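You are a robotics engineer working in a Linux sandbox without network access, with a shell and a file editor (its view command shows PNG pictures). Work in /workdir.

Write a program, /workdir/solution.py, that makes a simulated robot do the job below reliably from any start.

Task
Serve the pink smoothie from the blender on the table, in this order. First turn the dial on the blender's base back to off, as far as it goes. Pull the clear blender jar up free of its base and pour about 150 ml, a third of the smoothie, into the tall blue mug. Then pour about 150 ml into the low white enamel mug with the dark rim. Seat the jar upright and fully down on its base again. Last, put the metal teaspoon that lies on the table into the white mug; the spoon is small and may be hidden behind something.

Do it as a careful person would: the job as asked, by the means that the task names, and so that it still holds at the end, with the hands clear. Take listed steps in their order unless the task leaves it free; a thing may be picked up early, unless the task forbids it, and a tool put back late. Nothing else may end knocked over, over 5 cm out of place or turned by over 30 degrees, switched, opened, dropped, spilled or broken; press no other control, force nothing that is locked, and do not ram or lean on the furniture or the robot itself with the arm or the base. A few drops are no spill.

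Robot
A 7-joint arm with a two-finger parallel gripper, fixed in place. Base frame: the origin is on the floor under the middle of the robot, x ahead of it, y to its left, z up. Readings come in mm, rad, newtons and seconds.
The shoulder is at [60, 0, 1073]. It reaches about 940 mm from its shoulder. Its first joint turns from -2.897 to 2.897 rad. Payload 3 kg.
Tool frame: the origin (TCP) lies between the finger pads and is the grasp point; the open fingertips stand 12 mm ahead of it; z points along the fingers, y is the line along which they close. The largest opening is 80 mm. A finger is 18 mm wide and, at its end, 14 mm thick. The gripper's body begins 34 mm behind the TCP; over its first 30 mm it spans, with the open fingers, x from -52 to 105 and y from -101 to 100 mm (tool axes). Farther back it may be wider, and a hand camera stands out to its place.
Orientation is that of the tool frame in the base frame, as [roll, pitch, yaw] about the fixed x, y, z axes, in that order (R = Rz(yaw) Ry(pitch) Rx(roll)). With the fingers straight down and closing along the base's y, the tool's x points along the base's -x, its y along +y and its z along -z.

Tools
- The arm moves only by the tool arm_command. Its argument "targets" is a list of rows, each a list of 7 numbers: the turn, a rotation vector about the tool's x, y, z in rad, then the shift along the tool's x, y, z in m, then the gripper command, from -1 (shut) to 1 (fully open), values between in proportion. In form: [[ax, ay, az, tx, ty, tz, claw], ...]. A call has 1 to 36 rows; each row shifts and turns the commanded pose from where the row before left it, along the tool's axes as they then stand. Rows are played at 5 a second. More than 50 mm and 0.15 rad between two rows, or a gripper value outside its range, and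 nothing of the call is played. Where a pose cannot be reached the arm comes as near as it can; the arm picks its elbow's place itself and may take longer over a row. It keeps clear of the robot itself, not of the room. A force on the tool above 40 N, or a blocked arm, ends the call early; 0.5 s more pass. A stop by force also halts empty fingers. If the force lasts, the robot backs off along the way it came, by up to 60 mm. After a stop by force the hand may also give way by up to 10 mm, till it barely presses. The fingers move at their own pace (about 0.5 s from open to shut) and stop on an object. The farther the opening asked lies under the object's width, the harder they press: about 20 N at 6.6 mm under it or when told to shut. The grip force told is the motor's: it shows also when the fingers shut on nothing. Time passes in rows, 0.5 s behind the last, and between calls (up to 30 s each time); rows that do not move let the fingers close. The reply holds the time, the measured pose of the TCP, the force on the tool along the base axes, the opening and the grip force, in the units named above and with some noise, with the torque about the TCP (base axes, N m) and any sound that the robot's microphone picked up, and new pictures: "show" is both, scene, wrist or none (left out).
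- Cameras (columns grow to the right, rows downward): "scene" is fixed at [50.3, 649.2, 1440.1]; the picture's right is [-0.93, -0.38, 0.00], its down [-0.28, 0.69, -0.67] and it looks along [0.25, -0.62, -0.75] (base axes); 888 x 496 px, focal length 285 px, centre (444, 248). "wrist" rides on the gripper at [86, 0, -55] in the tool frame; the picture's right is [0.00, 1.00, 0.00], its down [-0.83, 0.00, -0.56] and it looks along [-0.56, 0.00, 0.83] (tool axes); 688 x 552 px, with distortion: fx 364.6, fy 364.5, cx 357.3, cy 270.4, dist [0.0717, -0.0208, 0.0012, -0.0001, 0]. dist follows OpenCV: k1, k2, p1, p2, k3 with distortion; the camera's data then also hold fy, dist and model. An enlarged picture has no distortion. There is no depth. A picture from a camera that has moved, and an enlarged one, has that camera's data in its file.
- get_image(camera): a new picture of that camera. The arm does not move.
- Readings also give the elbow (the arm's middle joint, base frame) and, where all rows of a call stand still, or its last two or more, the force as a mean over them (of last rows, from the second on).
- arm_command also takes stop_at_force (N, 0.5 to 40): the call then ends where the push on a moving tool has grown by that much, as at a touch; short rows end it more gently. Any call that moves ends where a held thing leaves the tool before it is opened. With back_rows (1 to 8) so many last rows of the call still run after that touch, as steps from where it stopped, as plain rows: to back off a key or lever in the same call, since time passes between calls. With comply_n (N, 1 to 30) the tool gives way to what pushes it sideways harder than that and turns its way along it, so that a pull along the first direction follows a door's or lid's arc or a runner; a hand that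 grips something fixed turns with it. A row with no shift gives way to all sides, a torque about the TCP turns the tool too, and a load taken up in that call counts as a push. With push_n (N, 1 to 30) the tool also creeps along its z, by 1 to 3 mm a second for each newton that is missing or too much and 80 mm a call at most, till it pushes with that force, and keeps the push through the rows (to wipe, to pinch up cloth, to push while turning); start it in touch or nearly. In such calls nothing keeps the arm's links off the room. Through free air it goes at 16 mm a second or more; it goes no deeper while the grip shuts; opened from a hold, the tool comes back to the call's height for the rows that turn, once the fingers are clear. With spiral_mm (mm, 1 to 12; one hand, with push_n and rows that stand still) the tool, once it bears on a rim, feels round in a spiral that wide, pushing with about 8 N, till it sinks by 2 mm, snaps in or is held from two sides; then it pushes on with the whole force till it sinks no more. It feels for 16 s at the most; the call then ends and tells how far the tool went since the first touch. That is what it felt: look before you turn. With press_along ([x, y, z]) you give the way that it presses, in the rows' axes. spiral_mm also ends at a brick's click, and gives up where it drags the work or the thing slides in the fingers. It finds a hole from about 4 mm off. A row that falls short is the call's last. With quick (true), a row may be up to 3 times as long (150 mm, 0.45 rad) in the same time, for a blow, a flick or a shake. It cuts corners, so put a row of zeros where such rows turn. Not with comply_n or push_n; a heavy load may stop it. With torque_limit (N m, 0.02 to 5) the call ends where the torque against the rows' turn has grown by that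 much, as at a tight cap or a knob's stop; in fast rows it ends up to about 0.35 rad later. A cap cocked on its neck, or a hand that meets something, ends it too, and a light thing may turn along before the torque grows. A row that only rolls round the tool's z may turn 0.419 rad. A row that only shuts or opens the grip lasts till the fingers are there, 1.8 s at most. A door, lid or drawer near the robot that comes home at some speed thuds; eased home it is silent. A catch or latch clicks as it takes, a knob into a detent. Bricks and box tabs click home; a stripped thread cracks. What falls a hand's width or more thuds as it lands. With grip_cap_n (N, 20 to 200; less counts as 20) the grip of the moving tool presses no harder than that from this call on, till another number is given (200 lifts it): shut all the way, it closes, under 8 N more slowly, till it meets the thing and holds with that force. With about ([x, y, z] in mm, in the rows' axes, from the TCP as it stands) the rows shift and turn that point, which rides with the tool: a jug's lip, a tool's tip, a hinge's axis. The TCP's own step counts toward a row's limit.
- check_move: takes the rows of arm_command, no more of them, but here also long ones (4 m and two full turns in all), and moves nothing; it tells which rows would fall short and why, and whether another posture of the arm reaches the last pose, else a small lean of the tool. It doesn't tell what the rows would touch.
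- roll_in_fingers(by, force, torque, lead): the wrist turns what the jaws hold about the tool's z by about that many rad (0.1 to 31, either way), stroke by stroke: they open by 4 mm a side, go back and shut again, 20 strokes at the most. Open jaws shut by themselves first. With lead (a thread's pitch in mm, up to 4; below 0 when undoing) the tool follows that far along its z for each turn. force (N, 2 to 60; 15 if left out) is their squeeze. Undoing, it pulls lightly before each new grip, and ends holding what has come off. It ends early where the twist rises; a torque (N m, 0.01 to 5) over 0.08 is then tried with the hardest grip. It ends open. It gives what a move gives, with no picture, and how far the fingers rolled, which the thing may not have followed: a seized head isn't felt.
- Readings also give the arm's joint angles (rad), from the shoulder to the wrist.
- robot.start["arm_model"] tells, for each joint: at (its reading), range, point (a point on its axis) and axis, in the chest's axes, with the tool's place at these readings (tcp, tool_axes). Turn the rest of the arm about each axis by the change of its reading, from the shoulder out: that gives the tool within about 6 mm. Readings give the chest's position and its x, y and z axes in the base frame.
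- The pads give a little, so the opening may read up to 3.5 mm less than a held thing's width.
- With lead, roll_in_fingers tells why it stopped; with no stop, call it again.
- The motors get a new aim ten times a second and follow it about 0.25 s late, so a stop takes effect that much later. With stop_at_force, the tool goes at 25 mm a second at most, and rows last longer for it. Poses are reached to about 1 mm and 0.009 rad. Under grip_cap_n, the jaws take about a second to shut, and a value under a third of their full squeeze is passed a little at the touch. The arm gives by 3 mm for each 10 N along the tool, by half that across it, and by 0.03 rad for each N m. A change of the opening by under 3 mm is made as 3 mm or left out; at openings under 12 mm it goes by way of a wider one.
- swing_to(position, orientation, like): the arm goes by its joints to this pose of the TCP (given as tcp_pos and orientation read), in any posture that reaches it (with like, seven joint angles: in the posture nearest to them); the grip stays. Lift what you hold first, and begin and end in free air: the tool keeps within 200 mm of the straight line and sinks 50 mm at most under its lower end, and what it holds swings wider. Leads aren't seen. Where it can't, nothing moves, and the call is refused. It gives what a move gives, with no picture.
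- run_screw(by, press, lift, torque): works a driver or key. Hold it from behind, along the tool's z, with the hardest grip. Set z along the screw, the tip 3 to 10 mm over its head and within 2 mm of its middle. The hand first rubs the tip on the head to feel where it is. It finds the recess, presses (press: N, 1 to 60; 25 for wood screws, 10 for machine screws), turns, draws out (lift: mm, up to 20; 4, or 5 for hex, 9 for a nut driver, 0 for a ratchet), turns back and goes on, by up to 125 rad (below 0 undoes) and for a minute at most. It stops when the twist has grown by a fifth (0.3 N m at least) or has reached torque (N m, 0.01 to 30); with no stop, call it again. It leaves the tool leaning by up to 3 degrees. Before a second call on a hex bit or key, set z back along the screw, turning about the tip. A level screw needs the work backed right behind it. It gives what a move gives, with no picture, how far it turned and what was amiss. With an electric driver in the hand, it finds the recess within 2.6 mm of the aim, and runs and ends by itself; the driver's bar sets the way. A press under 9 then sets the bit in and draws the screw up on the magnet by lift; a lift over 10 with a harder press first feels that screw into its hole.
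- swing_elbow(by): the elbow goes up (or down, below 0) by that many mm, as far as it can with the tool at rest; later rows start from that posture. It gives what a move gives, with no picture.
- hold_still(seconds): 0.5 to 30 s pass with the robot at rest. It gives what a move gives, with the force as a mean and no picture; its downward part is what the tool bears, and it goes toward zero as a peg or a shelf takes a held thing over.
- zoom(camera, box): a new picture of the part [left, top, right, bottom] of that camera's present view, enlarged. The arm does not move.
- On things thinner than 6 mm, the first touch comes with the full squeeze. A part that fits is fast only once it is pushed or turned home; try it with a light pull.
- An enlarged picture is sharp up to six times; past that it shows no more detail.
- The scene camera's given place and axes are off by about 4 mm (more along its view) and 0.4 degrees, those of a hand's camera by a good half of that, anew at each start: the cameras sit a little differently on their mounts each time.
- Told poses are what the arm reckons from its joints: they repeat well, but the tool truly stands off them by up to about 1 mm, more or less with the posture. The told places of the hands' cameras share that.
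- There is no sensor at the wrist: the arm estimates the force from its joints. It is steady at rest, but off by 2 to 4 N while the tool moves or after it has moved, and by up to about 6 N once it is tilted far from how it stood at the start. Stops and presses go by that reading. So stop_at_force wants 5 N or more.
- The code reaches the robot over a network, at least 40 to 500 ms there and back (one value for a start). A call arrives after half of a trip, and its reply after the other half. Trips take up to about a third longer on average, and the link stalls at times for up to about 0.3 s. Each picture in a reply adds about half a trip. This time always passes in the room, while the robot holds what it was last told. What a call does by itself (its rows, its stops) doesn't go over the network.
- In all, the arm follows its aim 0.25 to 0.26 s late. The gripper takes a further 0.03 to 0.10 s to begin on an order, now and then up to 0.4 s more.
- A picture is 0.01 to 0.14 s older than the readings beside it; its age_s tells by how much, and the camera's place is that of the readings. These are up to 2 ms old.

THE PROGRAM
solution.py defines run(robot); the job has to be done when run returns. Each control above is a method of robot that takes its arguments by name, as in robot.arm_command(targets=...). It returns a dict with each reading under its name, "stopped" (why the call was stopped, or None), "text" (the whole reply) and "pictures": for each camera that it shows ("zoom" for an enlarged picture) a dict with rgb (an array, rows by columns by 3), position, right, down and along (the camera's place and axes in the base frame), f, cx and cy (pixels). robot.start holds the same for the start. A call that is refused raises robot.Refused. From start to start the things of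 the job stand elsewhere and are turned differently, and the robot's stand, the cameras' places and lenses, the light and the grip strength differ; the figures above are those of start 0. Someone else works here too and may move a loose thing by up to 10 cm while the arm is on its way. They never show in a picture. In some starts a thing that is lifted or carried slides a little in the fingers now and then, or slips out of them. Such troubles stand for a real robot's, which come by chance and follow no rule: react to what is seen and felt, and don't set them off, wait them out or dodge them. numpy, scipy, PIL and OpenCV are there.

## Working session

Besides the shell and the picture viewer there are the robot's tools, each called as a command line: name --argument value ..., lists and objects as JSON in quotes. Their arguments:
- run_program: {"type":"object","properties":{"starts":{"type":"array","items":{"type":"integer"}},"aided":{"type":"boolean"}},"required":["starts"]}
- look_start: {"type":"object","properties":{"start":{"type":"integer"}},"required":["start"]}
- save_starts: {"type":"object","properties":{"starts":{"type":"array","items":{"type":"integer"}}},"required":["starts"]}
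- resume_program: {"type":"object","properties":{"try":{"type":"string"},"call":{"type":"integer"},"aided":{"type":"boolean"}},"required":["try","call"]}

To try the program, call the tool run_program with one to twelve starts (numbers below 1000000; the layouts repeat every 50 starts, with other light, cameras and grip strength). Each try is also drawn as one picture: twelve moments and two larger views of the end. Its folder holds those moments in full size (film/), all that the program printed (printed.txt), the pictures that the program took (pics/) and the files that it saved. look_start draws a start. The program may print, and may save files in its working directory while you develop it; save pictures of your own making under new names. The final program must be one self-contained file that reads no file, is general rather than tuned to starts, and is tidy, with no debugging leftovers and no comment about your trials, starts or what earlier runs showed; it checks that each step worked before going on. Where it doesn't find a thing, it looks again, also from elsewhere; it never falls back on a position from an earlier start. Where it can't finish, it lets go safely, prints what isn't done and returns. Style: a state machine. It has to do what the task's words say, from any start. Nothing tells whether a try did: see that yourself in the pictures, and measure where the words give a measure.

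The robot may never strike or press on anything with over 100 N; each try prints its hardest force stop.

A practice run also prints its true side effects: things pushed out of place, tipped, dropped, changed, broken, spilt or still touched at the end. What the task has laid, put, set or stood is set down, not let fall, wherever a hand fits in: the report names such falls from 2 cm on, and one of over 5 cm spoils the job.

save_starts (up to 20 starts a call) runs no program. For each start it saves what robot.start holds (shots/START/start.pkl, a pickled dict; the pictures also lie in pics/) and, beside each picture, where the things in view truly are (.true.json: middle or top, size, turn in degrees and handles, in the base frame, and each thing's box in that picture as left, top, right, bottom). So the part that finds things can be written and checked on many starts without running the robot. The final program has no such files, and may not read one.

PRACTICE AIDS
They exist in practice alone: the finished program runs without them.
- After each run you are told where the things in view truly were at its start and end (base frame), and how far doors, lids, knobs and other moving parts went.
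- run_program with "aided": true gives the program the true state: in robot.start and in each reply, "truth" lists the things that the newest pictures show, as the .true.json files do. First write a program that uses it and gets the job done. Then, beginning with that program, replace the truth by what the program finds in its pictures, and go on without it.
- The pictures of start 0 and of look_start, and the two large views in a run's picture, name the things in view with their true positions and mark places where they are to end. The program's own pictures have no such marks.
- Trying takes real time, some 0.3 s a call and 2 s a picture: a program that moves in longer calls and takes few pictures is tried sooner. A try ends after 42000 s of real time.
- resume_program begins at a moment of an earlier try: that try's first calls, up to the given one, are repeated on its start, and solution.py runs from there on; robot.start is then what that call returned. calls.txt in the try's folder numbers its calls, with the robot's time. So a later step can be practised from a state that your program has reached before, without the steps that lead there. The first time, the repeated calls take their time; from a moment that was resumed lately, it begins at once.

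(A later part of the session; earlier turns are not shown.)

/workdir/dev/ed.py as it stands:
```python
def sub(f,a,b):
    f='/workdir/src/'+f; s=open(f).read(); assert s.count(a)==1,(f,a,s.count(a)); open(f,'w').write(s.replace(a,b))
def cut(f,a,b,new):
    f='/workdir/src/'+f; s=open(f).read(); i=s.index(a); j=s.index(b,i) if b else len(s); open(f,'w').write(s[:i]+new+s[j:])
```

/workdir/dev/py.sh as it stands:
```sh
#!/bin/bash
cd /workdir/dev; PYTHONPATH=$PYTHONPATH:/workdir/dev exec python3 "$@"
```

```bash
cd /workdir; ls; wc -l src/*; cat dev/mk.sh; grep -n "range(-7" src/*; grep -n "0.18" src/*
```

```text
dev
keep
pics
runs
shots
solution.py
src
start0
t0.txt
tmp
    94 src/p00_base.py
    98 src/p10_picture.py
    84 src/p20_kin.py
   279 src/p30_arm.py
   151 src/p35_jar.py
   339 src/p40_find.py
   188 src/p50_paths.py
   251 src/p60_look.py
   244 src/p70_jar.py
   215 src/p75_spoon.py
   280 src/p80_job.py
  2223 total
#!/bin/bash
# mk.sh [extra files] -> solution.py
cd /workdir; cat src/p*.py "$@" > solution.py; python3 -m pyflakes solution.py 2>/dev/null; python3 -c "import ast;ast.parse(open('solution.py').read())"
src/p20_kin.py:4:    [(0, y, -57, 23) for y in range(-84, 85, 21)] + [(0, y, -84, 28) for y in range(-78, 79, 26)]
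src/p40_find.py:313:    guesses = spoon_guesses(at, way, range(-16, 17, 2), range(-7, 8), range(-7, 8))
src/p50_paths.py:123:    z, x = np.meshgrid(np.arange(18.5, JAR_HEIGHT), np.arange(-74.5, 75))
src/p60_look.py:183:                     abs(side) / 20 + abs(rise - 45) / 15) for side in range(-70, 71, 10) for rise in (40, 50, 60, 70)]
src/p70_jar.py:77:            margin = np.minimum(margin, self.pour_room(mug, start, traces[:, -1], way + np.arange(-70, 101, 10)).max(1))
src/p70_jar.py:175:        ways = start[3] + np.arange(-70, 101, 5)
src/p75_spoon.py:113:        spot, spins = at + heading(way) * place, range(-70, 71, 35) if place == SPOON_BOWL else [0]
src/p70_jar.py:200:            if self.stance[4] > last - 0.18:
```

```bash
cd /workdir; cat src/p70_jar.py
```

```text
# ---------------------------------------------------------------- handling the jar

SERVING = 150.0  # ml
FIRM_HOLD = np.array([PINCH[2] + 0.3, DEPTH + 0.5, 0, 0, 0, 0])


class Jar:
    """Grips, lifts, pours and seats the jar.

    The pinch alone cannot bear the jar's weight on the long lever of its handle. So the jar is first tipped on its
    seat till the handle's lower corner rests on the hand's body, and it stays propped so while it is carried.
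    """

    def __init__(self, table):
        self.table, self.arm, self.room = table, table.arm, table.room
        self.seat = None  # the place of its foot when it is fully down
        self.nudge = 0.0  # how far past its seat it is aimed, after its foot has caught on the collar
        self.stands = None  # how it stands on the base, as sight_on_base gives it
        self.hold = FIRM_HOLD  # how it hangs in the hand, as for jar_in_hand
        self.lean = None  # of the tool, at the grip
        self.trail = []  # the stances by which it came from over its seat
        self.gripped = False
        self.seated = True

    @property
    def held(self):
        return self.gripped and self.arm.width > 9

    @property
    def nearly_lost(self):
        return self.hold[1] > 7

    @property
    def slant(self):
        return np.hypot(*self.stands[1:3])

    @property
    def in_collar(self):
        return self.slant < 3.2

    @property
    def in_hand(self):
        return squared(jar_in_hand(self.hold))

    @property
    def stance(self):
        (at, facing), (foot, axes) = self.arm.pose, self.in_hand
        return stance_of((at + facing @ foot, facing @ axes))

    @property
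    def base(self):
        return self.table.blender + UP * SEAT

    def pour_room(self, mug, start, postures, ways):
        """The room left when pouring into a mug from a stance, for each posture and each way."""
        onset, last = (tilt_that_keeps(self.table.smoothie - poured) for poured in (0, 2 * SERVING))
        paths = []
        for way in ways:
            stances = [start] + pour_stances(mug, way, onset, last)
            paths.append([holding(carried(stance), self.in_hand)
                          for stance in stances_through(stances[:2], 5) + stances_through(stances[1:], 2)])
        with self.room.without('jar'), self.arm.loaded(in_tool(JAR_SKIN, self.in_hand)):
            which = np.tile(np.arange(len(ways)), len(postures))
            margin, _ = self.arm.rehearse(np.repeat(postures, len(ways), 0), paths, which, (mug.name,))
        return margin.reshape(len(postures), -1)

    def go_beside(self, mugs):
        """Goes to the handle's side, in a posture that leaves room to lift the jar and to serve these mugs."""
        way, leans, self.hold = self.table.jar_way, (16, 24), FIRM_HOLD
        paths = [lift_path(self.base, way, lean) for lean in leans]
        options = self.arm.options(paths, ('jar',), 60)
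        which, margin, traces = (part[np.argsort(-options[1])[:20]] for part in options)
        (at, facing), (foot, axes) = paths[0][-1], self.in_hand
        start = stance_of((at + facing @ foot, facing @ axes))
        for mug in mugs:
            margin = np.minimum(margin, self.pour_room(mug, start, traces[:, -1], way + np.arange(-70, 101, 10)).max(1))
        choice = self.arm.take(which, margin, traces, 100 / np.clip(margin, 1, 30))
        if choice is None:
            raise Trouble('there is no room to take the jar')
        self.lean = leans[choice]

    def look(self, earlier=()):
        """Finds how the jar stands on its base, from one more picture; gives the pictures."""
        pictures, way = [*earlier, self.arm.close_up(self.base + UP * 150, 130)], self.table.jar_way
        guesses = [((way, 0, 0, 0, 0), (6, 0.3, 0.3, 3, 3))]
        if not self.seated:
            guesses.append(((way, 5, 0, 0, 0), (6, 7, 4, 7, 7)))
        stands, quality = max((sight_on_base(pictures, self.base, *guess, self.arm.rng) for guess in guesses),
                              key=lambda fit: fit[1])
        if quality < 0.35:
            raise Trouble('the jar does not stand as expected')
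        self.stands = stands
        self.table.note_jar(stands[0])
        return pictures

    def pinch_pose(self):
        way, tilt = self.stands[:2]
        return pinching(jar_on_base(self.base, self.stands), PINCH, way, min(self.lean, 46 - tilt))

    def grip(self, mugs):
        arm, table = self.arm, self.table
        self.go_beside(mugs)
        if table.jar_views:
            table.jar_views.append(arm.close_up(self.base + UP * 150, 160))
            way = spot_jar_handle(table.jar_views, table.blender)
            if abs(wrap(way - table.jar_way)) > 10:
                raise Trouble('the handle points another way')
        beside, pictures = arm.pose, self.look()
        table.jar_views = []
        before = moved(self.pinch_pose(), heading(table.jar_way) * -45)
        arm.opening = 44
        with arm.way_back(before, beside):
            arm.move([before], speed=100, spin=25)
            arm.move([self.pinch_pose()], stop_at_force=10)
            self.look(pictures)
            arm.move([self.pinch_pose()], stop_at_force=10)
            if not 12 < arm.grip(0) < 19:
                arm.grip(44)
                raise Trouble('the fingers missed the handle')
        if self.seat is None:
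            self.seat = jar_on_base(self.base, self.stands)[0]
            table.note_level(0.3 * table.level + 0.7 * fit_level(pictures[0], self.base + self.stands[3:], table.level))
        self.gripped = True

    def raise_up(self):
        way, tilt = self.stands[:2]
        at, facing = self.arm.pose
        first, *path = lift_path(self.seat, way, np.degrees(np.arcsin(facing[2, 2])), max(tilt, 0))[2:]
        *tipping, lifted = (moved(pose, at - first[0]) for pose in path)
        self.seated, self.trail = False, []
        self.arm.move(tipping, speed=25, spin=12)
        self.arm.move([lifted], speed=30)
        self.trail = [self.stance]
        self.room.put('jar')

    def check_hold(self):
        """Looks how the jar hangs in the hand; tells whether it still hangs as it was gripped."""
        (at, facing), (foot, axes) = self.arm.pose, self.in_hand
        picture = self.arm.close_up(at + facing @ (foot + axes[:, 2] * 185), 105)
        hold, quality = sight_in_hand(picture, self.hold, (6, 5, 2, 8, 1.2, 0.5), self.arm.rng)
        if quality < 0.25 or not self.held:
            raise Trouble('the jar is not in the hand as expected')
        firm = np.abs(hold - FIRM_HOLD)[:2].max() < 5
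        if firm:
            hold, _ = sight_in_hand(picture, np.r_[FIRM_HOLD[:2], hold[2:]], (0.7, 2, 2, 3, 1, 0.5), self.arm.rng)
        self.hold = hold
        return firm

    def carry(self, stances, parts=4, **pace):
        legs = stances_through([self.stance, *stances], parts)
        self.arm.move([holding(carried(stance), self.in_hand) for stance in legs], **pace)
        if not self.held:
            raise Trouble('the jar left the hand')

    def carry_back(self):
        """Stops any flow, and takes the jar back over its seat."""
        stance, safe_tilt = self.stance, tilt_that_keeps(self.table.smoothie) - 8
        if stance[4] > safe_tilt:
            rise = 15 + lip_rise(stance[4]) - lip_rise(safe_tilt)
            self.carry([np.r_[stance[:2], stance[2] + max(rise, 0), stance[3], safe_tilt]], 1, speed=60, spin=12)
        self.carry(self.trail[::-1])
        del self.trail[1:]

    def sight_mug(self, mug):
        """Makes sure through the jar that the mug still stands where it was seen."""
        found = self.table.spot_mug(self.arm.close_up(mug.top, 170), mug, mug.at, 115, 0.15, tinted=True)
        if not any(apart(at, mug.at) < 10 and quality > 0.9 * found[0][1] for at, quality in found):
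            raise Trouble(f'the {mug.name} mug is no longer there')

    def pour(self, mug):
        table = self.table
        onset, last = (tilt_that_keeps(table.smoothie - poured) for poured in (0, SERVING - mug.served))
        start = self.stance
        ways = start[3] + np.arange(-70, 101, 5)
        margin = self.pour_room(mug, start, self.arm.joints[None], ways)[0]
        if margin.max() < 5:
            raise Trouble(f'there is no room to pour into the {mug.name} mug')
        margin = np.minimum(margin, np.convolve(np.clip(margin, -20, 35), np.ones(3) / 3, 'same'))
        way = ways[np.argmax(margin - 0.05 * np.abs(ways - start[3]))]
        high, look, ready, *_ = pour_stances(mug, way, onset, last)
        self.trail.append(high)
        self.carry([high, look])
        self.sight_mug(mug)
        if not self.check_hold():
            raise Trouble('the jar slid in the fingers')
        self.carry([ready], 1, speed=100, spin=15)
        self.tip(mug, way, onset, last)
        self.carry_back()

    def tip(self, mug, way, onset, last):
        """Tips the jar over the mug in ever smaller steps, since what has run out cannot be taken back."""
        mug.stained = True
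        for short in (1.5, 0.5, 0, 0, 0):
            before = self.hold
            if not self.check_hold():
                raise Trouble('the jar slid in the fingers')
            if abs(lean_in_hand(self.hold) - lean_in_hand(before)) < 1:
                self.hold = (self.hold + before) / 2
            if self.stance[4] > last - 0.18:
                break
            self.carry([over_mug(mug, way, last - short, onset)], 1, speed=30, spin=4, rest=0 if short else 3)
        self.arm.call('hold_still', seconds=2.5)
        poured = self.table.smoothie - kept_at(self.stance[4])
        mug.served, self.table.smoothie = mug.served + poured, self.table.smoothie - poured

    def set_down(self):
        """Lowers the jar's far edge into the collar and lets the jar tip back till it stands."""
        arm, way = self.arm, self.table.jar_way
        if self.trail:
            self.carry_back()
        with suppress(Trouble):
            self.check_hold()
        foot, axes = hold = self.in_hand
        propped = lean_in_hand(self.hold)
        tilt = np.clip(propped - 34.5, 18, LIFT_TILT)
        seat = self.seat + heading(way) * self.nudge
        path = rocking_path(seat, way, (UP * 3 - foot) @ axes, (tilt, 0), (propped - tilt, self.lean + 4))
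        tipped = holding(rocked(seat, way, tilt), hold)
        if self.trail:
            arm.move([moved(tipped, heading(way) * -3 + UP * 25)], speed=60, spin=15)
        self.trail = []
        arm.follow([moved(tipped, UP * 4)], stop_at_force=15)
        arm.follow(path[1:], spin=12, stop_at_force=20)
        self.look()
        if not self.in_collar:
            self.nudge += 2.5 if self.stands[1] > 0 else -2.5

    def let_sink(self):
        """Lets the jar that has slipped, and leans on the hand, sink back onto its seat."""
        self.arm.grip(44)
        path = lift_path(self.seat, self.table.jar_way, self.lean)[:1:-1]
        self.arm.follow([pose for pose in path if pose[0][2] < self.arm.pose[0][2] + 2], spin=12, stop_at_force=25)

    def release(self):
        way = self.table.jar_way
        self.arm.grip(44)
        self.gripped = False
        self.table.note_jar(way)
        before, beside = moved(self.arm.pose, heading(way) * -50), lift_path(self.base, way, 0)[0]
        self.arm.move([before, beside], speed=60, spin=25)
        self.look()
        self.seated = self.slant < 1.3
```

```bash
cd /workdir; sed -n 270,339p src/p40_find.py; cat src/p35_jar.py; cat dev/h25.py
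```

```text
    odd = np.log(view + 12) - np.log(table + 12)
    odd = ramp(np.abs(odd).max(-1) + 1.5 * np.abs(odd[..., 0] - odd[..., 2]), 0.08, 0.3).astype(np.float32)
    odd = np.where(picture.shows(places) & (table.mean(-1) > 60), odd, np.float32(0.5))

    def share(points, way):
        kernel = np.zeros((113, 113), np.float32)
        column, row = np.round((points @ turn(UP, way).T)[:, :2] / 1.5).astype(int).T + 56
        np.add.at(kernel, (row, column), 1 / len(points))
        return cv2.filter2D(odd, -1, kernel, borderType=cv2.BORDER_REPLICATE)

    ways = np.arange(0, 360, 4.0)
    (handle, bowl), (by_handle, by_bowl) = spoon_outline(-2), spoon_outline(7)
    bowl = np.vstack([bowl, spoon_outline(-7)[1]])
    scores = np.array([np.maximum(share(handle, w) - share(by_handle, w), 0)
                       * np.maximum(share(bowl, w) - share(by_bowl, w), 0) for w in ways]) ** 0.5
    guesses = np.dstack([places[..., :2], ways[scores.argmax(0)]]).reshape(-1, 3)
    return [(np.r_[g[:2], TABLE], g[2], s) for g, s in peaks(guesses, scores.max(0).ravel(), least, 70)]


def spoon_edges(picture, near):
    """A function that tells, for guesses of the spoon's x, y and way, how sharp an edge shows at each point of it."""
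    colour = np.log(picture.blurred(0.4 * picture.scale(near)) + 12)
    rings = [np.vstack(spoon_outline(grow)) + UP * TABLE for grow in (-1.0, 1.0, 3.0)]

    def edges(guess):
        middle, axes = (guess * [1, 1, 0])[..., None, :], turn(UP, -guess[..., 2])
        inner, outer, farther = (picture.sample(middle + ring @ axes, colour) for ring in rings)
        return np.abs(inner - outer).max(-1) - np.abs(outer - farther).max(-1)

    return edges


def spoon_guesses(at, way, along, across, spins):
    return np.array(list(product(along, across, spins))) @ turn(UP, -way) + [*at[:2], way]


def fit_spoon(picture, at, way):
    """The spoon's place and way, by its outline in a close view; also the fit's quality."""
    edges = spoon_edges(picture, at)

    def score(guess):
        return ramp(edges(guess), -0.1, 0.25).mean(-1)

    guesses = spoon_guesses(at, way, range(-16, 17, 2), range(-7, 8), range(-7, 8))
    best, quality = refine(score, guesses[score(guesses).argmax()], [0.7] * 3)
    return np.r_[best[:2], TABLE], best[2], quality


def glimpse_spoon(picture, at, way, opening):
    """The share of the spoon's outline that shows where it should, in a view from just over it."""
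    outline = at + np.vstack(spoon_outline()) @ turn(UP, -way)
    seen = picture.shows(outline, past_fingers=False) & ~picture.behind_fingers(outline, opening)
    edges = spoon_edges(picture, at)(spoon_guesses(at, way, (-3, 0, 3), np.linspace(-3, 3, 9), range(-3, 4)))
    return (ramp(edges, 0.05, 0.12) * seen).sum(1).max() / max(seen.sum(), 10)


def glimpse_mug(picture, mug):
    """The share of the white mug's dark blue rim, or of the smoothie in it, that shows where it should."""
    colour = picture.blurred(1)
    red, _, blue = picture.sample(mug.top - UP * 2 + circle(60) * (mug.radius - 1), colour).T
    surface = picture.sample(mug.at + UP * 36 + circle(20) * np.array([12, 22, 32])[:, None, None], colour)
    return max((blue > 1.3 * red + 6).mean(), (tint(surface) > 0.2).mean())


def metal_in_smoothie(picture, mug):
    """The mm² of the smoothie's surface in a mug that a thin, pale thing covers."""
    places = grid(mug.at + UP * 40, 45, 1)
    pink = tint(picture.sample(places, picture.blurred(1))).astype(np.float32)
    around = cv2.morphologyEx(pink, cv2.MORPH_CLOSE, disc(7))
    return ((around > 0.2) & (pink < 0.55 * around) & (apart(places, mug.at) < 28)).sum()
# ---------------------------------------------------------------- the jar
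# Its frame: the origin under the middle of its foot, z up along its axis, x away from its handle.

SEAT = 135.0  # of the jar's foot over the table
JAR_HEIGHT = 223.0
BAR, BAR_RADIUS = -103.7, 7.5  # the handle's upright bar
LIP = np.array([73.0, 0.0, JAR_HEIGHT])


def wall(height):
    return np.interp(height, (0, 55, 105, 165, 195, 223), (49.5, 60, 63, 66, 67, 74))


def bore(height):
    return wall(height) - 3


def jar_axes(way, tilt):
    return turn(UP, way) @ turn(Y, tilt)


def jar_marks():
    """Points on the strokes of the jar's scale."""
    strokes = [((-72, z), (-63, z)) for z in (68, 105.5, 143, 180.5)]
    strokes += [((-52.3, 174.5), (-52.3, 186.5)), ((-53.3, 186), (-58.3, 178)), ((-58, 177.5), (-50, 177.5))]
    way, z = np.vstack([np.linspace(a, b, 6) for a, b in strokes]).T
    return heading(way) * (wall(z)[:, None] + 0.6) + UP * z[:, None]


def jar_outline(eye):
    """Points on the jar's outline as seen from places in its frame, and the outline's direction at each."""
    count = len(eye)
    ring = circle(48)
    rim = np.broadcast_to([ring * 72.7 + UP * JAR_HEIGHT, np.cross(UP, ring)], (count, 2, 48, 3))
    parts = [(rim[:, 0], rim[:, 1])]
    z = np.linspace(70, 195, 14)
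    slope = (wall(z + 8) - wall(z - 8)) / 16
    graze = np.degrees(np.arccos(np.clip((wall(z) + slope * (eye[:, 2:] - z)) / apart(eye, UP)[:, None], -1, 1)))
    across = unit(np.cross(UP, eye - X * BAR))[:, None]
    for side in (1, -1):
        out = heading(bearing(eye)[:, None] + side * graze)
        parts.append((out * wall(z)[:, None] + UP * z[:, None], out * slope[:, None] + UP))
        bar = X * BAR + UP * np.linspace(90, 178, 12)[:, None] + across * side * BAR_RADIUS
        parts.append((bar, np.broadcast_to(UP, bar.shape)))
    bend = np.array([-96.3, 0, 191.9])
    above = unit(np.cross(eye - bend, across[:, 0]))[:, None]
    cos, sin, _ = heading(np.linspace(25, 155, 10)).T[..., None]
    parts.append((bend + (across * cos + above * sin) * BAR_RADIUS, above * cos - across * sin))
    return (np.concatenate(part, 1) for part in zip(*parts))


class JarSight:
    """Tells how well poses of the clear jar agree with the edges and dark strokes in a picture."""

    def __init__(self, picture, near):
        self.picture = picture
        self.grain = grain = max(0.7, 0.35 * picture.scale(near))
        colour = np.log(picture.blurred(grain) + 25)
        dx, dy = (cv2.Sobel(colour, -1, *order) * grain / 8 for order in ((1, 0), (0, 1)))
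        xx, yy, xy = (cv2.GaussianBlur(m.sum(-1), (0, 0), grain) for m in (dx * dx, dy * dy, dx * dy))
        norm = (xx + yy + cv2.GaussianBlur(xx + yy, (0, 0), 3 * grain)) / 2 + 1e-4
        light = colour.mean(-1)
        dark = ramp(cv2.morphologyEx(light, cv2.MORPH_BLACKHAT, disc(4 * grain)), 0.03, 0.3)
        self.field = np.dstack([(yy - xx) / norm, -2 * xy / norm, dark - cv2.blur(dark, (25, 25))]).astype(np.float32)

    def agreement(self, feet, axes, blur):
        picture = self.picture
        field = cv2.GaussianBlur(self.field, (0, 0), blur * self.grain) if blur else self.field
        points, along = (p @ axes.transpose(0, 2, 1) for p in
                         jar_outline(np.einsum('ni,nij->nj', picture.eye - feet, axes)))
        points, marks = feet[:, None] + points, feet[:, None] + jar_marks() @ axes.transpose(0, 2, 1)
        pixels = picture.pixels(points)
        dx, dy = np.moveaxis(unit(picture.pixels(points + along) - pixels + 1e-9), -1, 0)
        values = read(field, pixels)
        edges = (values[..., 0] * (dx * dx - dy * dy) + values[..., 1] * 2 * dx * dy) * picture.shows(points)
        strokes = picture.sample(marks, field)[..., 2] * picture.shows(marks)
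        return (edges.sum(1) + 1.5 * strokes.sum(1)) / 100


def fit_jar(sights, poses_of, guess, spread, rng):
    """The values near a guess whose pose agrees best with the sights, and how well it does."""
    def rate(values, blur=0):
        poses = poses_of(values)
        agreement = np.mean([sight.agreement(*poses, blur) for sight in sights], 0)
        return agreement - 0.004 * (((values - guess) / spread) ** 2).sum(1)

    guess, spread = np.array(guess, float), np.array(spread, float)
    values = guess + rng.normal(size=(4000, len(guess))) * spread * rng.uniform(0.1, 1.3, (4000, 1))
    for blur, scatter in ((4, 0.2), (2.5, 0.12), (1.5, 0.07), (0, 0.03), (0, 0.01)):
        best = values[np.argsort(-rate(values, blur))[:40]]
        mixes = best[rng.integers(40, size=(3, 800))]
        values = np.vstack([best, mixes[0] + 0.3 * (mixes[1] - mixes[2]) * (rng.random((800, 1)) < 0.6)
                            + rng.normal(size=mixes[0].shape) * spread * scatter])
    scores = rate(values)
    return values[scores.argmax()], scores.max()


def propped_lean(height, depth):
    """The lean at which the handle's lower corner rests on the hand's body, for a pinch at this height and depth."""
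    return 53.5 - 1.25 * (height - 125.3) + 0.011 * (height - 125.3) ** 2 + 0.85 * (depth + 0.7)


def lean_in_hand(values):
    return propped_lean(values[..., 0], values[..., 1]) + values[..., 2]


def jar_in_hand(values):
    """The jar's poses in the tool's frame.

    The values: the pinch's height on the jar, the bar's way out of the pads' middle, the tool's lean past the propped
    one, the jar's twist about the bar, its pry between the pads and its shift across them.
    """
    height, depth, _, twist, pry, shift = np.moveaxis(values, -1, 0)
    bar_axes = turn(UP, pry) @ turn(Y, -lean_in_hand(values)) @ frame(X, UP)
    axes = bar_axes @ turn(UP, twist)
    pinch = UP * 3 + bar_axes[..., 0] * depth[..., None] + Y * shift[..., None]
    return pinch - axes[..., 0] * BAR - axes[..., 2] * height[..., None], axes


def rocked(seat, way, tilt):
    """The jar's pose when it is tipped forward on the edge of its foot, which keeps inside the collar."""
    axes = jar_axes(way, tilt)
    inward = np.maximum(0.25 * tilt, 25 * np.tan(np.radians(tilt + 11)) - 8.5)
    return seat + heading(way) * (48 - np.asarray(inward)[..., None]) - axes[..., 0] * 48, axes


def jar_on_base(seat, values):
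    """The jar's poses on the base, for its way, its tilt forward and sideways, and its foot's shift in x and y."""
    way, tilt, sideways, x, y, *_ = np.moveaxis(np.asarray(values, float), -1, 0)
    axes = jar_axes(way, tilt) @ turn(X, sideways)
    return seat + np.stack([x, y, wall(0) * np.hypot(axes[..., 2, 0], axes[..., 2, 1])], -1), axes


def sight_on_base(pictures, seat, guess, spread, rng):
    """The values for jar_on_base, followed by how much too high the jar seems, as the camera may sit askew."""
    def poses(values):
        return jar_on_base(seat + UP * values[:, -1:], values)

    return fit_jar([JarSight(p, seat + UP * 140) for p in pictures], poses, (*guess, -0.6), (*spread, 1.0), rng)


def sight_in_hand(picture, guess, spread, rng):
    at, facing = picture.tool

    def poses(values):
        feet, axes = jar_in_hand(values)
        return at + feet @ facing.T, facing @ axes

    return fit_jar([JarSight(picture, at + facing @ [80, 0, 100])], poses, guess, spread, rng)


import re,glob,numpy as np
from fake import *
def nums(l): return [float(x) for x in re.findall(r'-?\d+\.?\d*(?:e-?\d+)?',l.replace('float64',''))]
for f in sorted(glob.glob('/workdir/runs/039_start*/log.txt')):
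    L=open(f).read().split('\n'); seq=[]; meas={m:int(v) for m,v in re.findall(r"measure_serving \('(\w+)', 'reckoned \d+', 'measured', (\d+)",'\n'.join(L))}
    for i,l in enumerate(L):
        if '> check_hold' in l and 'tip' in L[i-1]:
            v=nums(l.split('{')[0]); tot=propped_lean(v[0],v[1])+v[2]; seq.append((v[10],tot,v[0],v[1],v[3]))
        if '> tip' in l:
            m=l.split("'")[1]; v=nums(l); last=v[2]
            print(f[-12:-8],'%5s last %.1f'%(m,last),' | '.join('%+.1f L%.1f d%+.1f'%(s[0]-last,s[1],s[3]) for s in seq),' reck %.0f meas %s'%(v[-1],meas.get(m))); seq=[]
```

```bash
cd /workdir; cat src/p80_job.py; ls runs | tail -50; cat dev/rec.py; cat dev/spy.py
```

```text
# ---------------------------------------------------------------- the job

class State(Enum):
    FIND_BLENDER = auto()
    FIND_MUGS = auto()
    READ_DIAL = auto()
    MAKE_ROOM = auto()
    TURN_DIAL = auto()
    RETURN_MUGS = auto()
    FIND_HANDLE = auto()
    GRIP_JAR = auto()
    LIFT_JAR = auto()
    POUR = auto()
    SEAT_JAR = auto()
    RELEASE_JAR = auto()
    CHECK_SERVINGS = auto()
    PICK_SPOON = auto()
    DRAG_SPOON = auto()
    FREE_SPOON = auto()
    PLACE_SPOON = auto()
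    FIND_WHITE_MUG = auto()
    CHECK_SPOON = auto()
    GIVE_UP = auto()
    END = auto()


# Where the job goes on after trouble in a state; other states are simply tried again.
AFTER_TROUBLE = {
    State.READ_DIAL: State.FIND_BLENDER,
    State.MAKE_ROOM: State.FIND_MUGS,
    State.TURN_DIAL: State.FIND_MUGS,
    State.GRIP_JAR: State.FIND_HANDLE,
    State.LIFT_JAR: State.SEAT_JAR,
    State.POUR: State.SEAT_JAR,
    State.RELEASE_JAR: State.FIND_HANDLE,
    State.DRAG_SPOON: State.PICK_SPOON,
    State.FREE_SPOON: State.PICK_SPOON,
    State.PLACE_SPOON: State.FIND_WHITE_MUG,
    State.GIVE_UP: State.END,
}
MOST_VISITS = 12
MOST_MISSES = 4
SIDES = (-45, 45), (-80, 5, 80), (-110, -25, 60)  # from which the blender is viewed, in turn
NEAR_DIAL = 'blender', 'flat things'  # what the hand comes close to while it turns the dial
HAND_ROOM = 12  # left between the hand and a mug while the dial is turned


class Job:
    """One method for each state; each gives the next state."""

    def __init__(self, robot):
        self.room = Room()
        self.arm = Arm(robot, self.room)
        self.table = Table(self.arm)
        self.jar = Jar(self.table)
        self.spoon = Spoon(self.table)
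        self.visits = Counter()
        self.dial_off = False
        self.spoon_in_mug = False

    @property
    def thirsty(self):
        return [mug for mug in self.table.mugs if mug.served < 0.75 * SERVING]

    def find_blender(self):
        sides = SIDES[(self.visits[State.FIND_BLENDER] - 1) % 3]
        known = [] if self.table.blender is None else [self.table.blender]
        for guess in chain(known, self.table.blender_guesses()):
            if self.table.look_at_blender(guess, sides):
                return State.FIND_MUGS
        raise Missing('the blender is not in sight')

    def find_mugs(self):
        for mug in self.table.mugs[::-1]:
            self.table.find_mug(mug)
        return State.READ_DIAL

    def read_dial(self):
        self.table.read_dial()
        self.dial_off = self.visits[State.TURN_DIAL] > 0 and self.table.dial_angle < 7
        return State.RETURN_MUGS if self.dial_off else State.MAKE_ROOM

    def dial_paths(self):
        return [dial_path(self.table.dial, self.table.dial_angle, slope) for slope in (48, 55)]

    def make_room(self):
        """Sets aside a mug that stands where the hand has to go to turn the dial."""
        arm, room = self.arm, self.room
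        if arm.options(self.dial_paths(), NEAR_DIAL, 30)[1].max() > HAND_ROOM + 2:
            return State.TURN_DIAL
        with room.without('blue'), room.without('white'):
            _, margin, traces = arm.options(self.dial_paths(), NEAR_DIAL, 30)
        if margin.max() < HAND_ROOM + 2:
            raise Trouble('the dial is out of reach')
        hand = arm.kin.spheres(traces[margin.argmax()])[:, arm.kin.hand]
        hand = np.column_stack([hand.reshape(-1, 3), np.tile(arm.kin.radii[arm.kin.hand], len(hand))])
        gaps = [(to_cylinders(hand[:, :3], room.things[mug.name]) - hand[:, 3]).min() for mug in self.table.mugs]
        self.set_aside(self.table.mugs[np.argmin(gaps)], hand)
        return State.MAKE_ROOM

    def set_aside(self, mug, spheres):
        """Takes a mug to a bare place that is clear of some spheres."""
        if not any(self.shift_mug(mug, goal, lift, 10) for goal, lift in self.table.parking_places(mug, spheres)):
            raise Trouble(f'there is no place for the {mug.name} mug')

    def shift_mug(self, mug, goal, lift, need):
        """Takes a mug by its rim to a goal, just over the table; tells whether there was room to do so."""
        arm = self.arm
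        grips = [(way, side) for way, side in product(arm.rng.uniform(0, 20) + np.arange(0, 360, 20), (1, -1))
                 if mug.handle is None or abs(wrap(way - mug.handle)) > 55]
        paths = [mug_path(mug, goal, *grip, lift) for grip in grips]
        choice = arm.go_to_start(paths, ignore=(mug.name,), need=need, tries=16)
        if choice is None:
            return False
        mug.at = self.table.confirm_mug(mug)
        _, pinch, lifted, over_goal, there, clear = mug_path(mug, goal, *grips[choice], lift)
        arm.opening = 30
        try:
            arm.move([moved(pinch, UP * 24)], speed=80)
            self.table.confirm_mug(mug)
            arm.move([pinch], stop_at_force=10)
            if not 2.5 < arm.grip(0) < 10:
                raise Trouble('the fingers missed the rim')
            if mug.home is None:
                mug.home, mug.lift = mug.at, lift
            arm.move([lifted], speed=40)
            with arm.way_back(lifted, pinch):
                arm.move([over_goal], stop_at_force=9)
            arm.touch(moved(there, -UP), 20)
        finally:
            arm.grip(30)
            arm.follow([moved(arm.pose, UP * 70)], speed=100)
        mug.at = goal
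        self.table.note_mug(mug)
        self.table.find_mug(mug)
        return True

    def turn_dial(self):
        """Pushes the tail of the dial's ridge round with the shut fingers, till the dial meets its stop."""
        arm, paths = self.arm, self.dial_paths()
        choice = arm.go_to_start(paths, ignore=NEAR_DIAL, need=HAND_ROOM, tries=30)
        if choice is None:
            raise Trouble('there is no room to turn the dial')
        far, near, start, *arc = paths[choice]
        _, up, out = self.table.dial[1].T
        arm.grip(0)
        try:
            arm.move([near], speed=70)
            arm.move([start], stop_at_force=10)
            arm.follow(arc, speed=6, rest=2, stop_at_force=5 + 5 * self.visits[State.TURN_DIAL])
        finally:
            loose = moved(arm.pose, turn(out, 90) @ up * 4)
            arm.follow([loose, moved(loose, out * 25 + UP * 20), far], speed=50)
        return State.READ_DIAL

    def return_mugs(self):
        for mug in self.table.mugs:
            if mug.home is not None:
                self.table.find_mug(mug)
                if apart(mug.at, mug.home) > 12 and not self.shift_mug(mug, mug.home, mug.lift, 3):
                    raise Trouble(f'there is no room to put the {mug.name} mug back')
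                if apart(mug.at, mug.home) > 12:
                    raise Trouble(f'the {mug.name} mug is not back in its place')
                mug.home = None
        return State.END if self.spoon_in_mug else State.GRIP_JAR

    def find_handle(self):
        self.table.find_jar_handle(SIDES[self.visits[State.FIND_HANDLE] % 3])
        return State.GRIP_JAR

    def grip_jar(self):
        for mug in self.thirsty:
            self.table.find_mug(mug)
        self.jar.grip(self.thirsty)
        return State.LIFT_JAR

    def lift_jar(self):
        self.jar.raise_up()
        if not self.jar.check_hold():
            raise Trouble('the jar slid in the fingers')
        return State.POUR if self.thirsty else State.SEAT_JAR

    def pour(self):
        self.jar.pour(self.thirsty[0])
        return State.POUR if self.thirsty else State.SEAT_JAR

    def seat_jar(self):
        jar = self.jar
        if jar.held:
            jar.set_down()
            if jar.in_collar:
                return State.RELEASE_JAR
            if not jar.nearly_lost:
                return State.LIFT_JAR
        jar.let_sink()
        return State.RELEASE_JAR

    def release_jar(self):
        self.jar.release()
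        return State.CHECK_SERVINGS if self.jar.seated and not self.thirsty else State.GRIP_JAR

    def check_servings(self):
        for mug in self.table.mugs:
            self.table.find_mug(mug)
            measured = self.table.measure_serving(mug)
            if measured is not None:
                self.table.smoothie += (mug.served - measured) / 2  # the error may lie in either reckoning
                mug.served = measured
        return State.GRIP_JAR if self.thirsty else State.PICK_SPOON

    def pick_spoon(self):
        self.table.find_spoon()
        return State.PLACE_SPOON if self.spoon.pick() else State.DRAG_SPOON

    def drag_spoon(self):
        if self.spoon.drag():
            return State.PICK_SPOON
        self.spoon.hemmed_in = not self.spoon.hemmed_in
        return State.PICK_SPOON if self.spoon.hemmed_in else State.FREE_SPOON

    def free_spoon(self):
        """Sets the blue mug aside where it hems the spoon in."""
        at, blue = self.table.spoon[0], self.table.blue
        if apart(at, blue.at) > 170:
            raise Trouble('there is no room to take the spoon')
        self.set_aside(blue, np.array([[*(at + UP * 60), 110]]))
        return State.PICK_SPOON

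    def place_spoon(self):
        self.spoon.put_in(wary=self.visits[State.PLACE_SPOON] % 2 == 1)  # the fingers may hide the mug
        return State.CHECK_SPOON

    def find_white_mug(self):
        if not self.spoon.held:
            self.spoon.let_go()
            return State.CHECK_SPOON
        self.table.find_mug(self.table.white)
        return State.PLACE_SPOON

    def check_spoon(self):
        self.table.find_mug(self.table.white)
        self.spoon_in_mug = metal_in_smoothie(self.table.close_view, self.table.white) > 25
        if not self.spoon_in_mug:
            return State.PICK_SPOON
        self.room.put('spoon', (self.table.white.at, 85, 60, 135))
        return State.RETURN_MUGS

    def give_up(self):
        """Puts down what the hand holds, and puts back a mug that was set aside."""
        self.spoon.lay_back()
        if self.jar.gripped:
            self.seat_jar()
            self.jar.release()
        self.return_mugs()
        return State.END

    def undone(self):
        steps = [('turn the dial off', self.dial_off)]
        steps += [(f'fill the {mug.name} mug', mug not in self.thirsty) for mug in self.table.mugs]
        steps += [(f'put the {mug.name} mug back', mug.home is None) for mug in self.table.mugs]
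        steps += [('seat the jar', self.jar.seated), ('put the spoon into the white mug', self.spoon_in_mug)]
        return [step for step, done in steps if not done]


def run(robot):
    job, state, misses = Job(robot), State.FIND_BLENDER, 0
    while state is not State.END:
        job.visits[state] += 1
        if job.visits[state] > MOST_VISITS or misses > MOST_MISSES:
            state = State.GIVE_UP
        try:
            state = getattr(job, state.name.lower())()
        except (Trouble, robot.Refused) as trouble:
            print(f'{state.name}: {trouble}')
            misses += isinstance(trouble, Missing)
            state = AFTER_TROUBLE.get(state, state)
    undone = job.undone()
    print(', '.join(f'{mug.served:.0f} ml in the {mug.name} mug' for mug in job.table.mugs))
    print('Not done: ' + ', '.join(undone) if undone else 'The smoothie is served.')
031_start4018
031_start4020
031_start4021
031_start4026
031_start4027
031_start4033
032_start4005
033_start4005
034_start105
034_start5
034_start55
034_start8
035_start5002
035_start5005
035_start5009
035_start5013
035_start5015
035_start5016
035_start5020
035_start5023
035_start5025
035_start5027
035_start5028
035_start5032
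036_start4005
036_start5000
036_start5009
036_start5013
036_start5016
036_start5020
036_start5022
036_start5023
036_start5025
036_start5028
036_start5032
036_start5034
037_start5023
038_start5022
039_start6001
039_start6002
039_start6004
039_start6009
039_start6011
039_start6012
039_start6013
039_start6019
039_start6022
039_start6025
039_start6029
039_start6035
import pickle,cv2,numpy as np,glob
from sheet import sheet
def recs(s,run='016'): return pickle.load(open(f'/workdir/keep/{run}_{s}.pkl','rb'))
def nums(run): return sorted(int(f.split('_')[-1][:-4]) for f in glob.glob(f'/workdir/keep/{run}_*.pkl'))
def lab(p,t):
    im=p['rgb'][:,:,::-1].copy(); cv2.putText(im,t,(5,30),0,1,(0,255,255),2); return im
def lib():
    g={}; exec(''.join(open(f).read() for f in sorted(glob.glob('/workdir/src/p*.py'))),g); return g
def rr(run,s):
    out=[]
    with open(glob.glob(f'/workdir/runs/{run:03d}_start{s}/rec.pkl')[0],'rb') as f:
        while True:
            try: r=pickle.load(f)
            except EOFError: break
            r['pic']['rgb']=cv2.imdecode(r['pic']['rgb'],1)[...,::-1].copy(); out.append(r)
    return out
def rs(run): return sorted(int(f.split('start')[-1]) for f in glob.glob(f'/workdir/runs/{run:03d}_start*'))


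# ===== development only =====
import os, sys, time, pickle, traceback
np.set_printoptions(suppress=True, precision=1, linewidth=200)
TRUTH = {}; NOW = {'state': '', 'n': 0, 'job': None}; REC = []
def start_no(): return int(os.getcwd().split('start')[-1])
def true_at(name):
    t = TRUTH.get({'blue': 'tall mug', 'white': 'enamel mug', 'spoon': 'coffee spoon'}[name])
    if t is None: return np.full(3, np.nan)
    c = np.r_[t['centre'][:2], 760.]
    return c if name == 'spoon' else c - heading(t['yaw']) * (t['size'][0] / 2 - (39 if name == 'blue' else 43))
class Spy:
    def __init__(s, robot):
        s._r = robot; s.start = robot.start; s.Refused = robot.Refused; s._t0 = time.time(); s._p = time.process_time()
        for x in robot.start.get('truth') or []: TRUTH[x['name']] = x
    def __getattr__(s, name):
        def call(**k):
            t = time.time(); cpu = time.process_time() - s._p
            if t - s._t0 > LIMIT: raise TimeoutError('real time guard')
            NOW['n'] += 1
            try: r = getattr(s._r, name)(**k)
            except s.Refused as e:
                print('  #%d REFUSED' % NOW['n'], name, str(e)[:160]); s._p = time.process_time(); raise
            for x in r.get('truth') or []: TRUTH[x['name']] = x
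            o = '  #%d %s t%.1f real%.0f cpu%.1f' % (NOW['n'], name, r.get('clock', -1), time.time() - s._t0, cpu)
            if name == 'swing_to': o += ' qerr %.2f' % np.abs(np.array(r['joint angles']) - k['like']).max()
            if name in ('arm_command', 'hold_still'):
                o += ' rows%d p%s F%s w%.1f' % (len(k.get('targets', [])), np.array(r['tcp_pos']), np.array(r['wrist_force']), r['grip_width'])
                o += ''.join(' | ' + l[:110] for l in r['text'].split('\n') if any(w in l for w in ('sound', 'heard', 'short', 'click')))
            if r.get('stopped'): o += ' STOP ' + r['stopped'][:90]
            for cam, p in (r.get('pictures') or {}).items():
                q = dict(p); q['rgb'] = cv2.imencode('.jpg', np.asarray(p['rgb'])[..., ::-1], [1, 96, cv2.IMWRITE_JPEG_SAMPLING_FACTOR, cv2.IMWRITE_JPEG_SAMPLING_FACTOR_444])[1]
                f = sys._getframe(); who = []
                while f and len(who) < 6: who.append(f.f_code.co_name); f = f.f_back
                job = NOW['job']
                with open('rec.pkl', 'ab') as fh:
                    pickle.dump(dict(n=NOW['n'], state=NOW['state'], who=who[2:], pic=q, truth={t['name']: t for t in r.get('truth') or []},
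                                     mount=np.median(job.arm.mount_errors, 0), pose=job.arm.pose, blender=job.table.blender,
                                     mugs={m.name: (m.at, m.handle, m.served) for m in job.table.mugs}, hold=job.jar.hold, spoon=job.table.spoon, width=job.arm.width, tag=NOW.get('tag')), fh)
                o += ' ' + '<'.join(who[3:6])
            print(o); s._p = time.process_time()
            return r
        return call
def trace(cls, name, after):
    f = getattr(cls, name)
    def g(self, *a, **k):
        r = f(self, *a, **k)
        try:
            o = after(self, r, *a)
            if not isinstance(o, str): print('   >', name, o)
        except Exception as e: print('   > trace error', name, repr(e))
        return r
    setattr(cls, name, g)
def true_B():
    j = TRUTH['blender jar']; return np.r_[j['centre'][:2], 760] + heading(j['yaw']) * 14.2
def jar_truth():
    j = TRUTH.get('blender jar', {}); return {k: j.get(k) for k in ('centre', 'yaw', 'tilt', 'handles')}
trace(Table, 'look_at_blender', lambda t, r, *a: (r, a[0], t.blender, t.smoothie, t.knobs, t.jar_way, TRUTH and t.blender is not None and t.blender - true_B()))
trace(Table, 'look_at_mug', lambda t, r, m, near: (r, m.name, near, m.at, m.handle, m.at is not None and m.at - true_at(m.name)))
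trace(Table, 'read_dial', lambda t, r: (t.dial_angle, t.dial[0], TRUTH.get('blender dial', {}).get('now')))
trace(Table, 'parking_places', lambda t, r, m, *a: [(g - m.at, l) for g, l in r])
trace(Table, 'look_at_spoon', lambda t, r, near, *a: (r, near, t.spoon, t.spoon and t.spoon[0] - true_at('spoon')))
trace(Jar, 'look', lambda j, r, *a: (j.stands, jar_truth()))
trace(Jar, 'check_hold', lambda j, r: (r, j.hold, j.stance, jar_truth()))
trace(Jar, 'pour_room', lambda j, r, m, *a: (m.name, r.max(), r[0].round() if len(r) == 1 else ''))
def _state(name):
    f = getattr(Job, name)
    def g(self):
        NOW['state'] = name; NOW['job'] = self; print('==', name.upper(), self.arm.state['clock'])
        return f(self)
    setattr(Job, name, g)
LIMIT = 9000
_run = run
def run(robot):
    sys.stdout = open('log.txt', 'w', buffering=1)
    for st in State:
        if st is not State.END: _state(st.name.lower())
    try: _run(Spy(robot))
    except Exception: traceback.print_exc(file=sys.stdout)
trace(Table, 'spot_mug', lambda t, r, p, m, near, reach, *a: [(round(apart(at, near)), round(q, 2)) for at, q in r] if reach < 20 else '')
trace(Table, 'measure_serving', lambda t, r, m: (m.name, 'reckoned %.0f' % m.served, 'measured', r and round(r), 'left %.0f' % t.smoothie))
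trace(Spoon, 'go_over', lambda s, r, place: (place, r and r[0][3][0] - r[0][2][0], r and r[1], r and np.degrees(np.arccos(-r[0][2][1][2, 2]))))
trace(Spoon, 'pick', lambda s, r: (r, s.grip, s.arm.width))
trace(Arm, 'touch', lambda a, r, *x: round(r, 1))
trace(Jar, 'tip', lambda j, r, m, *a: (m.name, a, j.stance, m.served))
_gs = glimpse_spoon
def glimpse_spoon(*a):
    r = _gs(*a); print('   > glimpse_spoon %.2f' % r); return r
```

```bash
cd /workdir; dev/py.sh - <<'E'
from ed import *
sub('p40_find.py',"range(-16, 17, 2), range(-7, 8), range(-7, 8))","range(-16, 17, 2), range(-13, 14), range(-13, 14))")
sub('p70_jar.py',"last - 0.18","last - 0.3")
E
grep -n "range(-13" src/*; grep -n "last - 0.3" src/*; cd dev; ./py.sh h25.py
```

```text
src/p40_find.py:313:    guesses = spoon_guesses(at, way, range(-16, 17, 2), range(-13, 14), range(-13, 14))
src/p70_jar.py:200:            if self.stance[4] > last - 0.3:
6001  blue last 74.5 -8.2 L49.3 d-0.1 | -1.3 L49.3 d-0.3 | -0.7 L49.4 d-0.2 | -0.1 L49.2 d-0.3  reck 146 meas 139
6001 white last 78.4 -8.4 L49.3 d-0.5 | -2.1 L49.1 d-0.8 | -0.4 L49.1 d-0.7 | -0.0 L49.2 d-0.6  reck 146 meas 148
6002  blue last 74.8 -8.6 L50.8 d-0.1 | -1.2 L50.8 d+0.1 | -0.6 L51.1 d-0.3 | +0.0 L50.7 d+0.1  reck 157 meas 158
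6002 white last 79.0 -8.8 L50.9 d+0.3 | -1.6 L50.8 d+0.6 | -0.2 L50.7 d+0.3 | +0.1 L50.7 d-0.1  reck 153 meas 153
6004  blue last 74.5 -8.1 L50.7 d-0.2 | -1.7 L50.8 d-1.2 | -0.5 L50.8 d-0.4 | -0.0 L50.9 d-0.4  reck 151 meas 160
6004 white last 78.5 -8.5 L50.9 d-0.3 | -1.6 L50.9 d-1.0 | -0.3 L50.9 d-0.8 | +0.3 L51.1 d-0.8  reck 157 meas 143
6009  blue last 74.6 -7.8 L49.5 d-0.9 | -1.5 L49.5 d-0.4 | -0.6 L49.7 d-0.1 | +0.4 L49.6 d-0.5  reck 165 meas 154
6009 white last 79.1 -9.3 L49.3 d-0.6 | -1.4 L49.4 d-0.4 | -0.3 L49.4 d-0.6 | -0.3 L49.4 d-0.2 | -2.6 L46.5 d-0.5  reck 143 meas 159
6011  blue last 74.7 -7.6 L49.0 d-0.7 | -1.8 L48.8 d-0.0 | -0.3 L49.0 d-0.5 | -0.1 L48.8 d-0.7  reck 148 meas 152
6011 white last 78.7 -8.6 L49.0 d-0.1 | -1.9 L48.7 d-0.8 | -0.2 L49.1 d-0.6 | -0.2 L48.8 d-0.3  reck 147 meas 141
6012  blue last 74.7 -8.0 L50.7 d-0.5 | -1.5 L50.6 d+0.2 | -0.2 L50.6 d+0.1 | -0.1 L50.7 d+0.5  reck 146 meas 159
6012 white last 78.6 -8.3 L50.7 d-0.2 | -1.6 L50.6 d-0.4 | -0.4 L50.6 d-0.1 | -0.0 L50.6 d+0.2  reck 149 meas 143
6013  blue last 74.7 -8.1 L48.7 d+0.2 | -1.3 L48.4 d+0.4 | -1.0 L48.4 d+0.1 | -0.2 L48.4 d+0.0  reck 145 meas 142
6013 white last 78.5 -9.1 L48.4 d-0.5 | -1.7 L48.5 d-0.2 | -0.2 L48.4 d-0.6 | -0.3 L48.3 d-0.4 | -2.1 L46.2 d-0.2  reck 152 meas 153
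6019  blue last 74.7 -7.8 L48.7 d+1.1 | -1.6 L48.7 d+0.3 | +0.2 L49.3 d-3.0  reck 141 meas 119
6019 white last 78.5 -9.3 L48.6 d-0.3 | -1.0 L48.9 d-0.1 | -0.3 L48.7 d+0.9 | -0.3 L48.8 d+0.3 | +0.1 L48.8 d-0.1  reck 152 meas 165
6022  blue last 74.7 -8.1 L49.4 d-0.2 | -1.5 L49.5 d-0.6 | -0.6 L49.2 d-0.9 | -0.1 L49.2 d-1.3  reck 150 meas 143
6022 white last 78.7 -9.1 L49.1 d-0.5 | -1.1 L49.3 d-1.3 | -0.7 L49.1 d-0.6 | +0.4 L49.4 d-1.0  reck 159 meas 154
6025  blue last 74.6 -8.3 L50.1 d-0.8 | -1.3 L50.1 d-0.8 | -0.4 L49.9 d-1.0 | -0.2 L50.1 d-1.0 | +0.3 L50.0 d-0.6  reck 165 meas 183
6025 white last 79.0 -9.1 L50.9 d-0.2 | -1.3 L51.0 d-0.2 | -0.4 L51.0 d-0.1 | -0.2 L50.9 d-0.2 | +0.3 L50.9 d-0.4  reck 158 meas 151
6029  blue last 74.7 -8.1 L51.0 d-1.0 | -1.7 L51.0 d-0.6 | -0.4 L51.1 d-0.6 | +0.3 L51.1 d-0.7  reck 159 meas 169
6029 white last 79.0 -9.2 L51.1 d-1.1 | -1.3 L51.1 d-0.7 | -0.4 L51.1 d-0.7 | -0.3 L51.1 d-0.9 | +0.1 L51.0 d-0.9  reck 155 meas 160
6035  blue last 74.4 -8.0 L50.3 d-0.4 | -1.9 L50.3 d+0.1 | -0.4 L50.4 d+0.2 | +0.2 L50.3 d-0.3  reck 158 meas 153
6035 white last 78.6 -8.8 L50.3 d-0.7 | -1.6 L50.4 d-1.0 | -0.5 L50.4 d-0.9 | -0.1 L50.3 d-1.1  reck 148 meas 151
```

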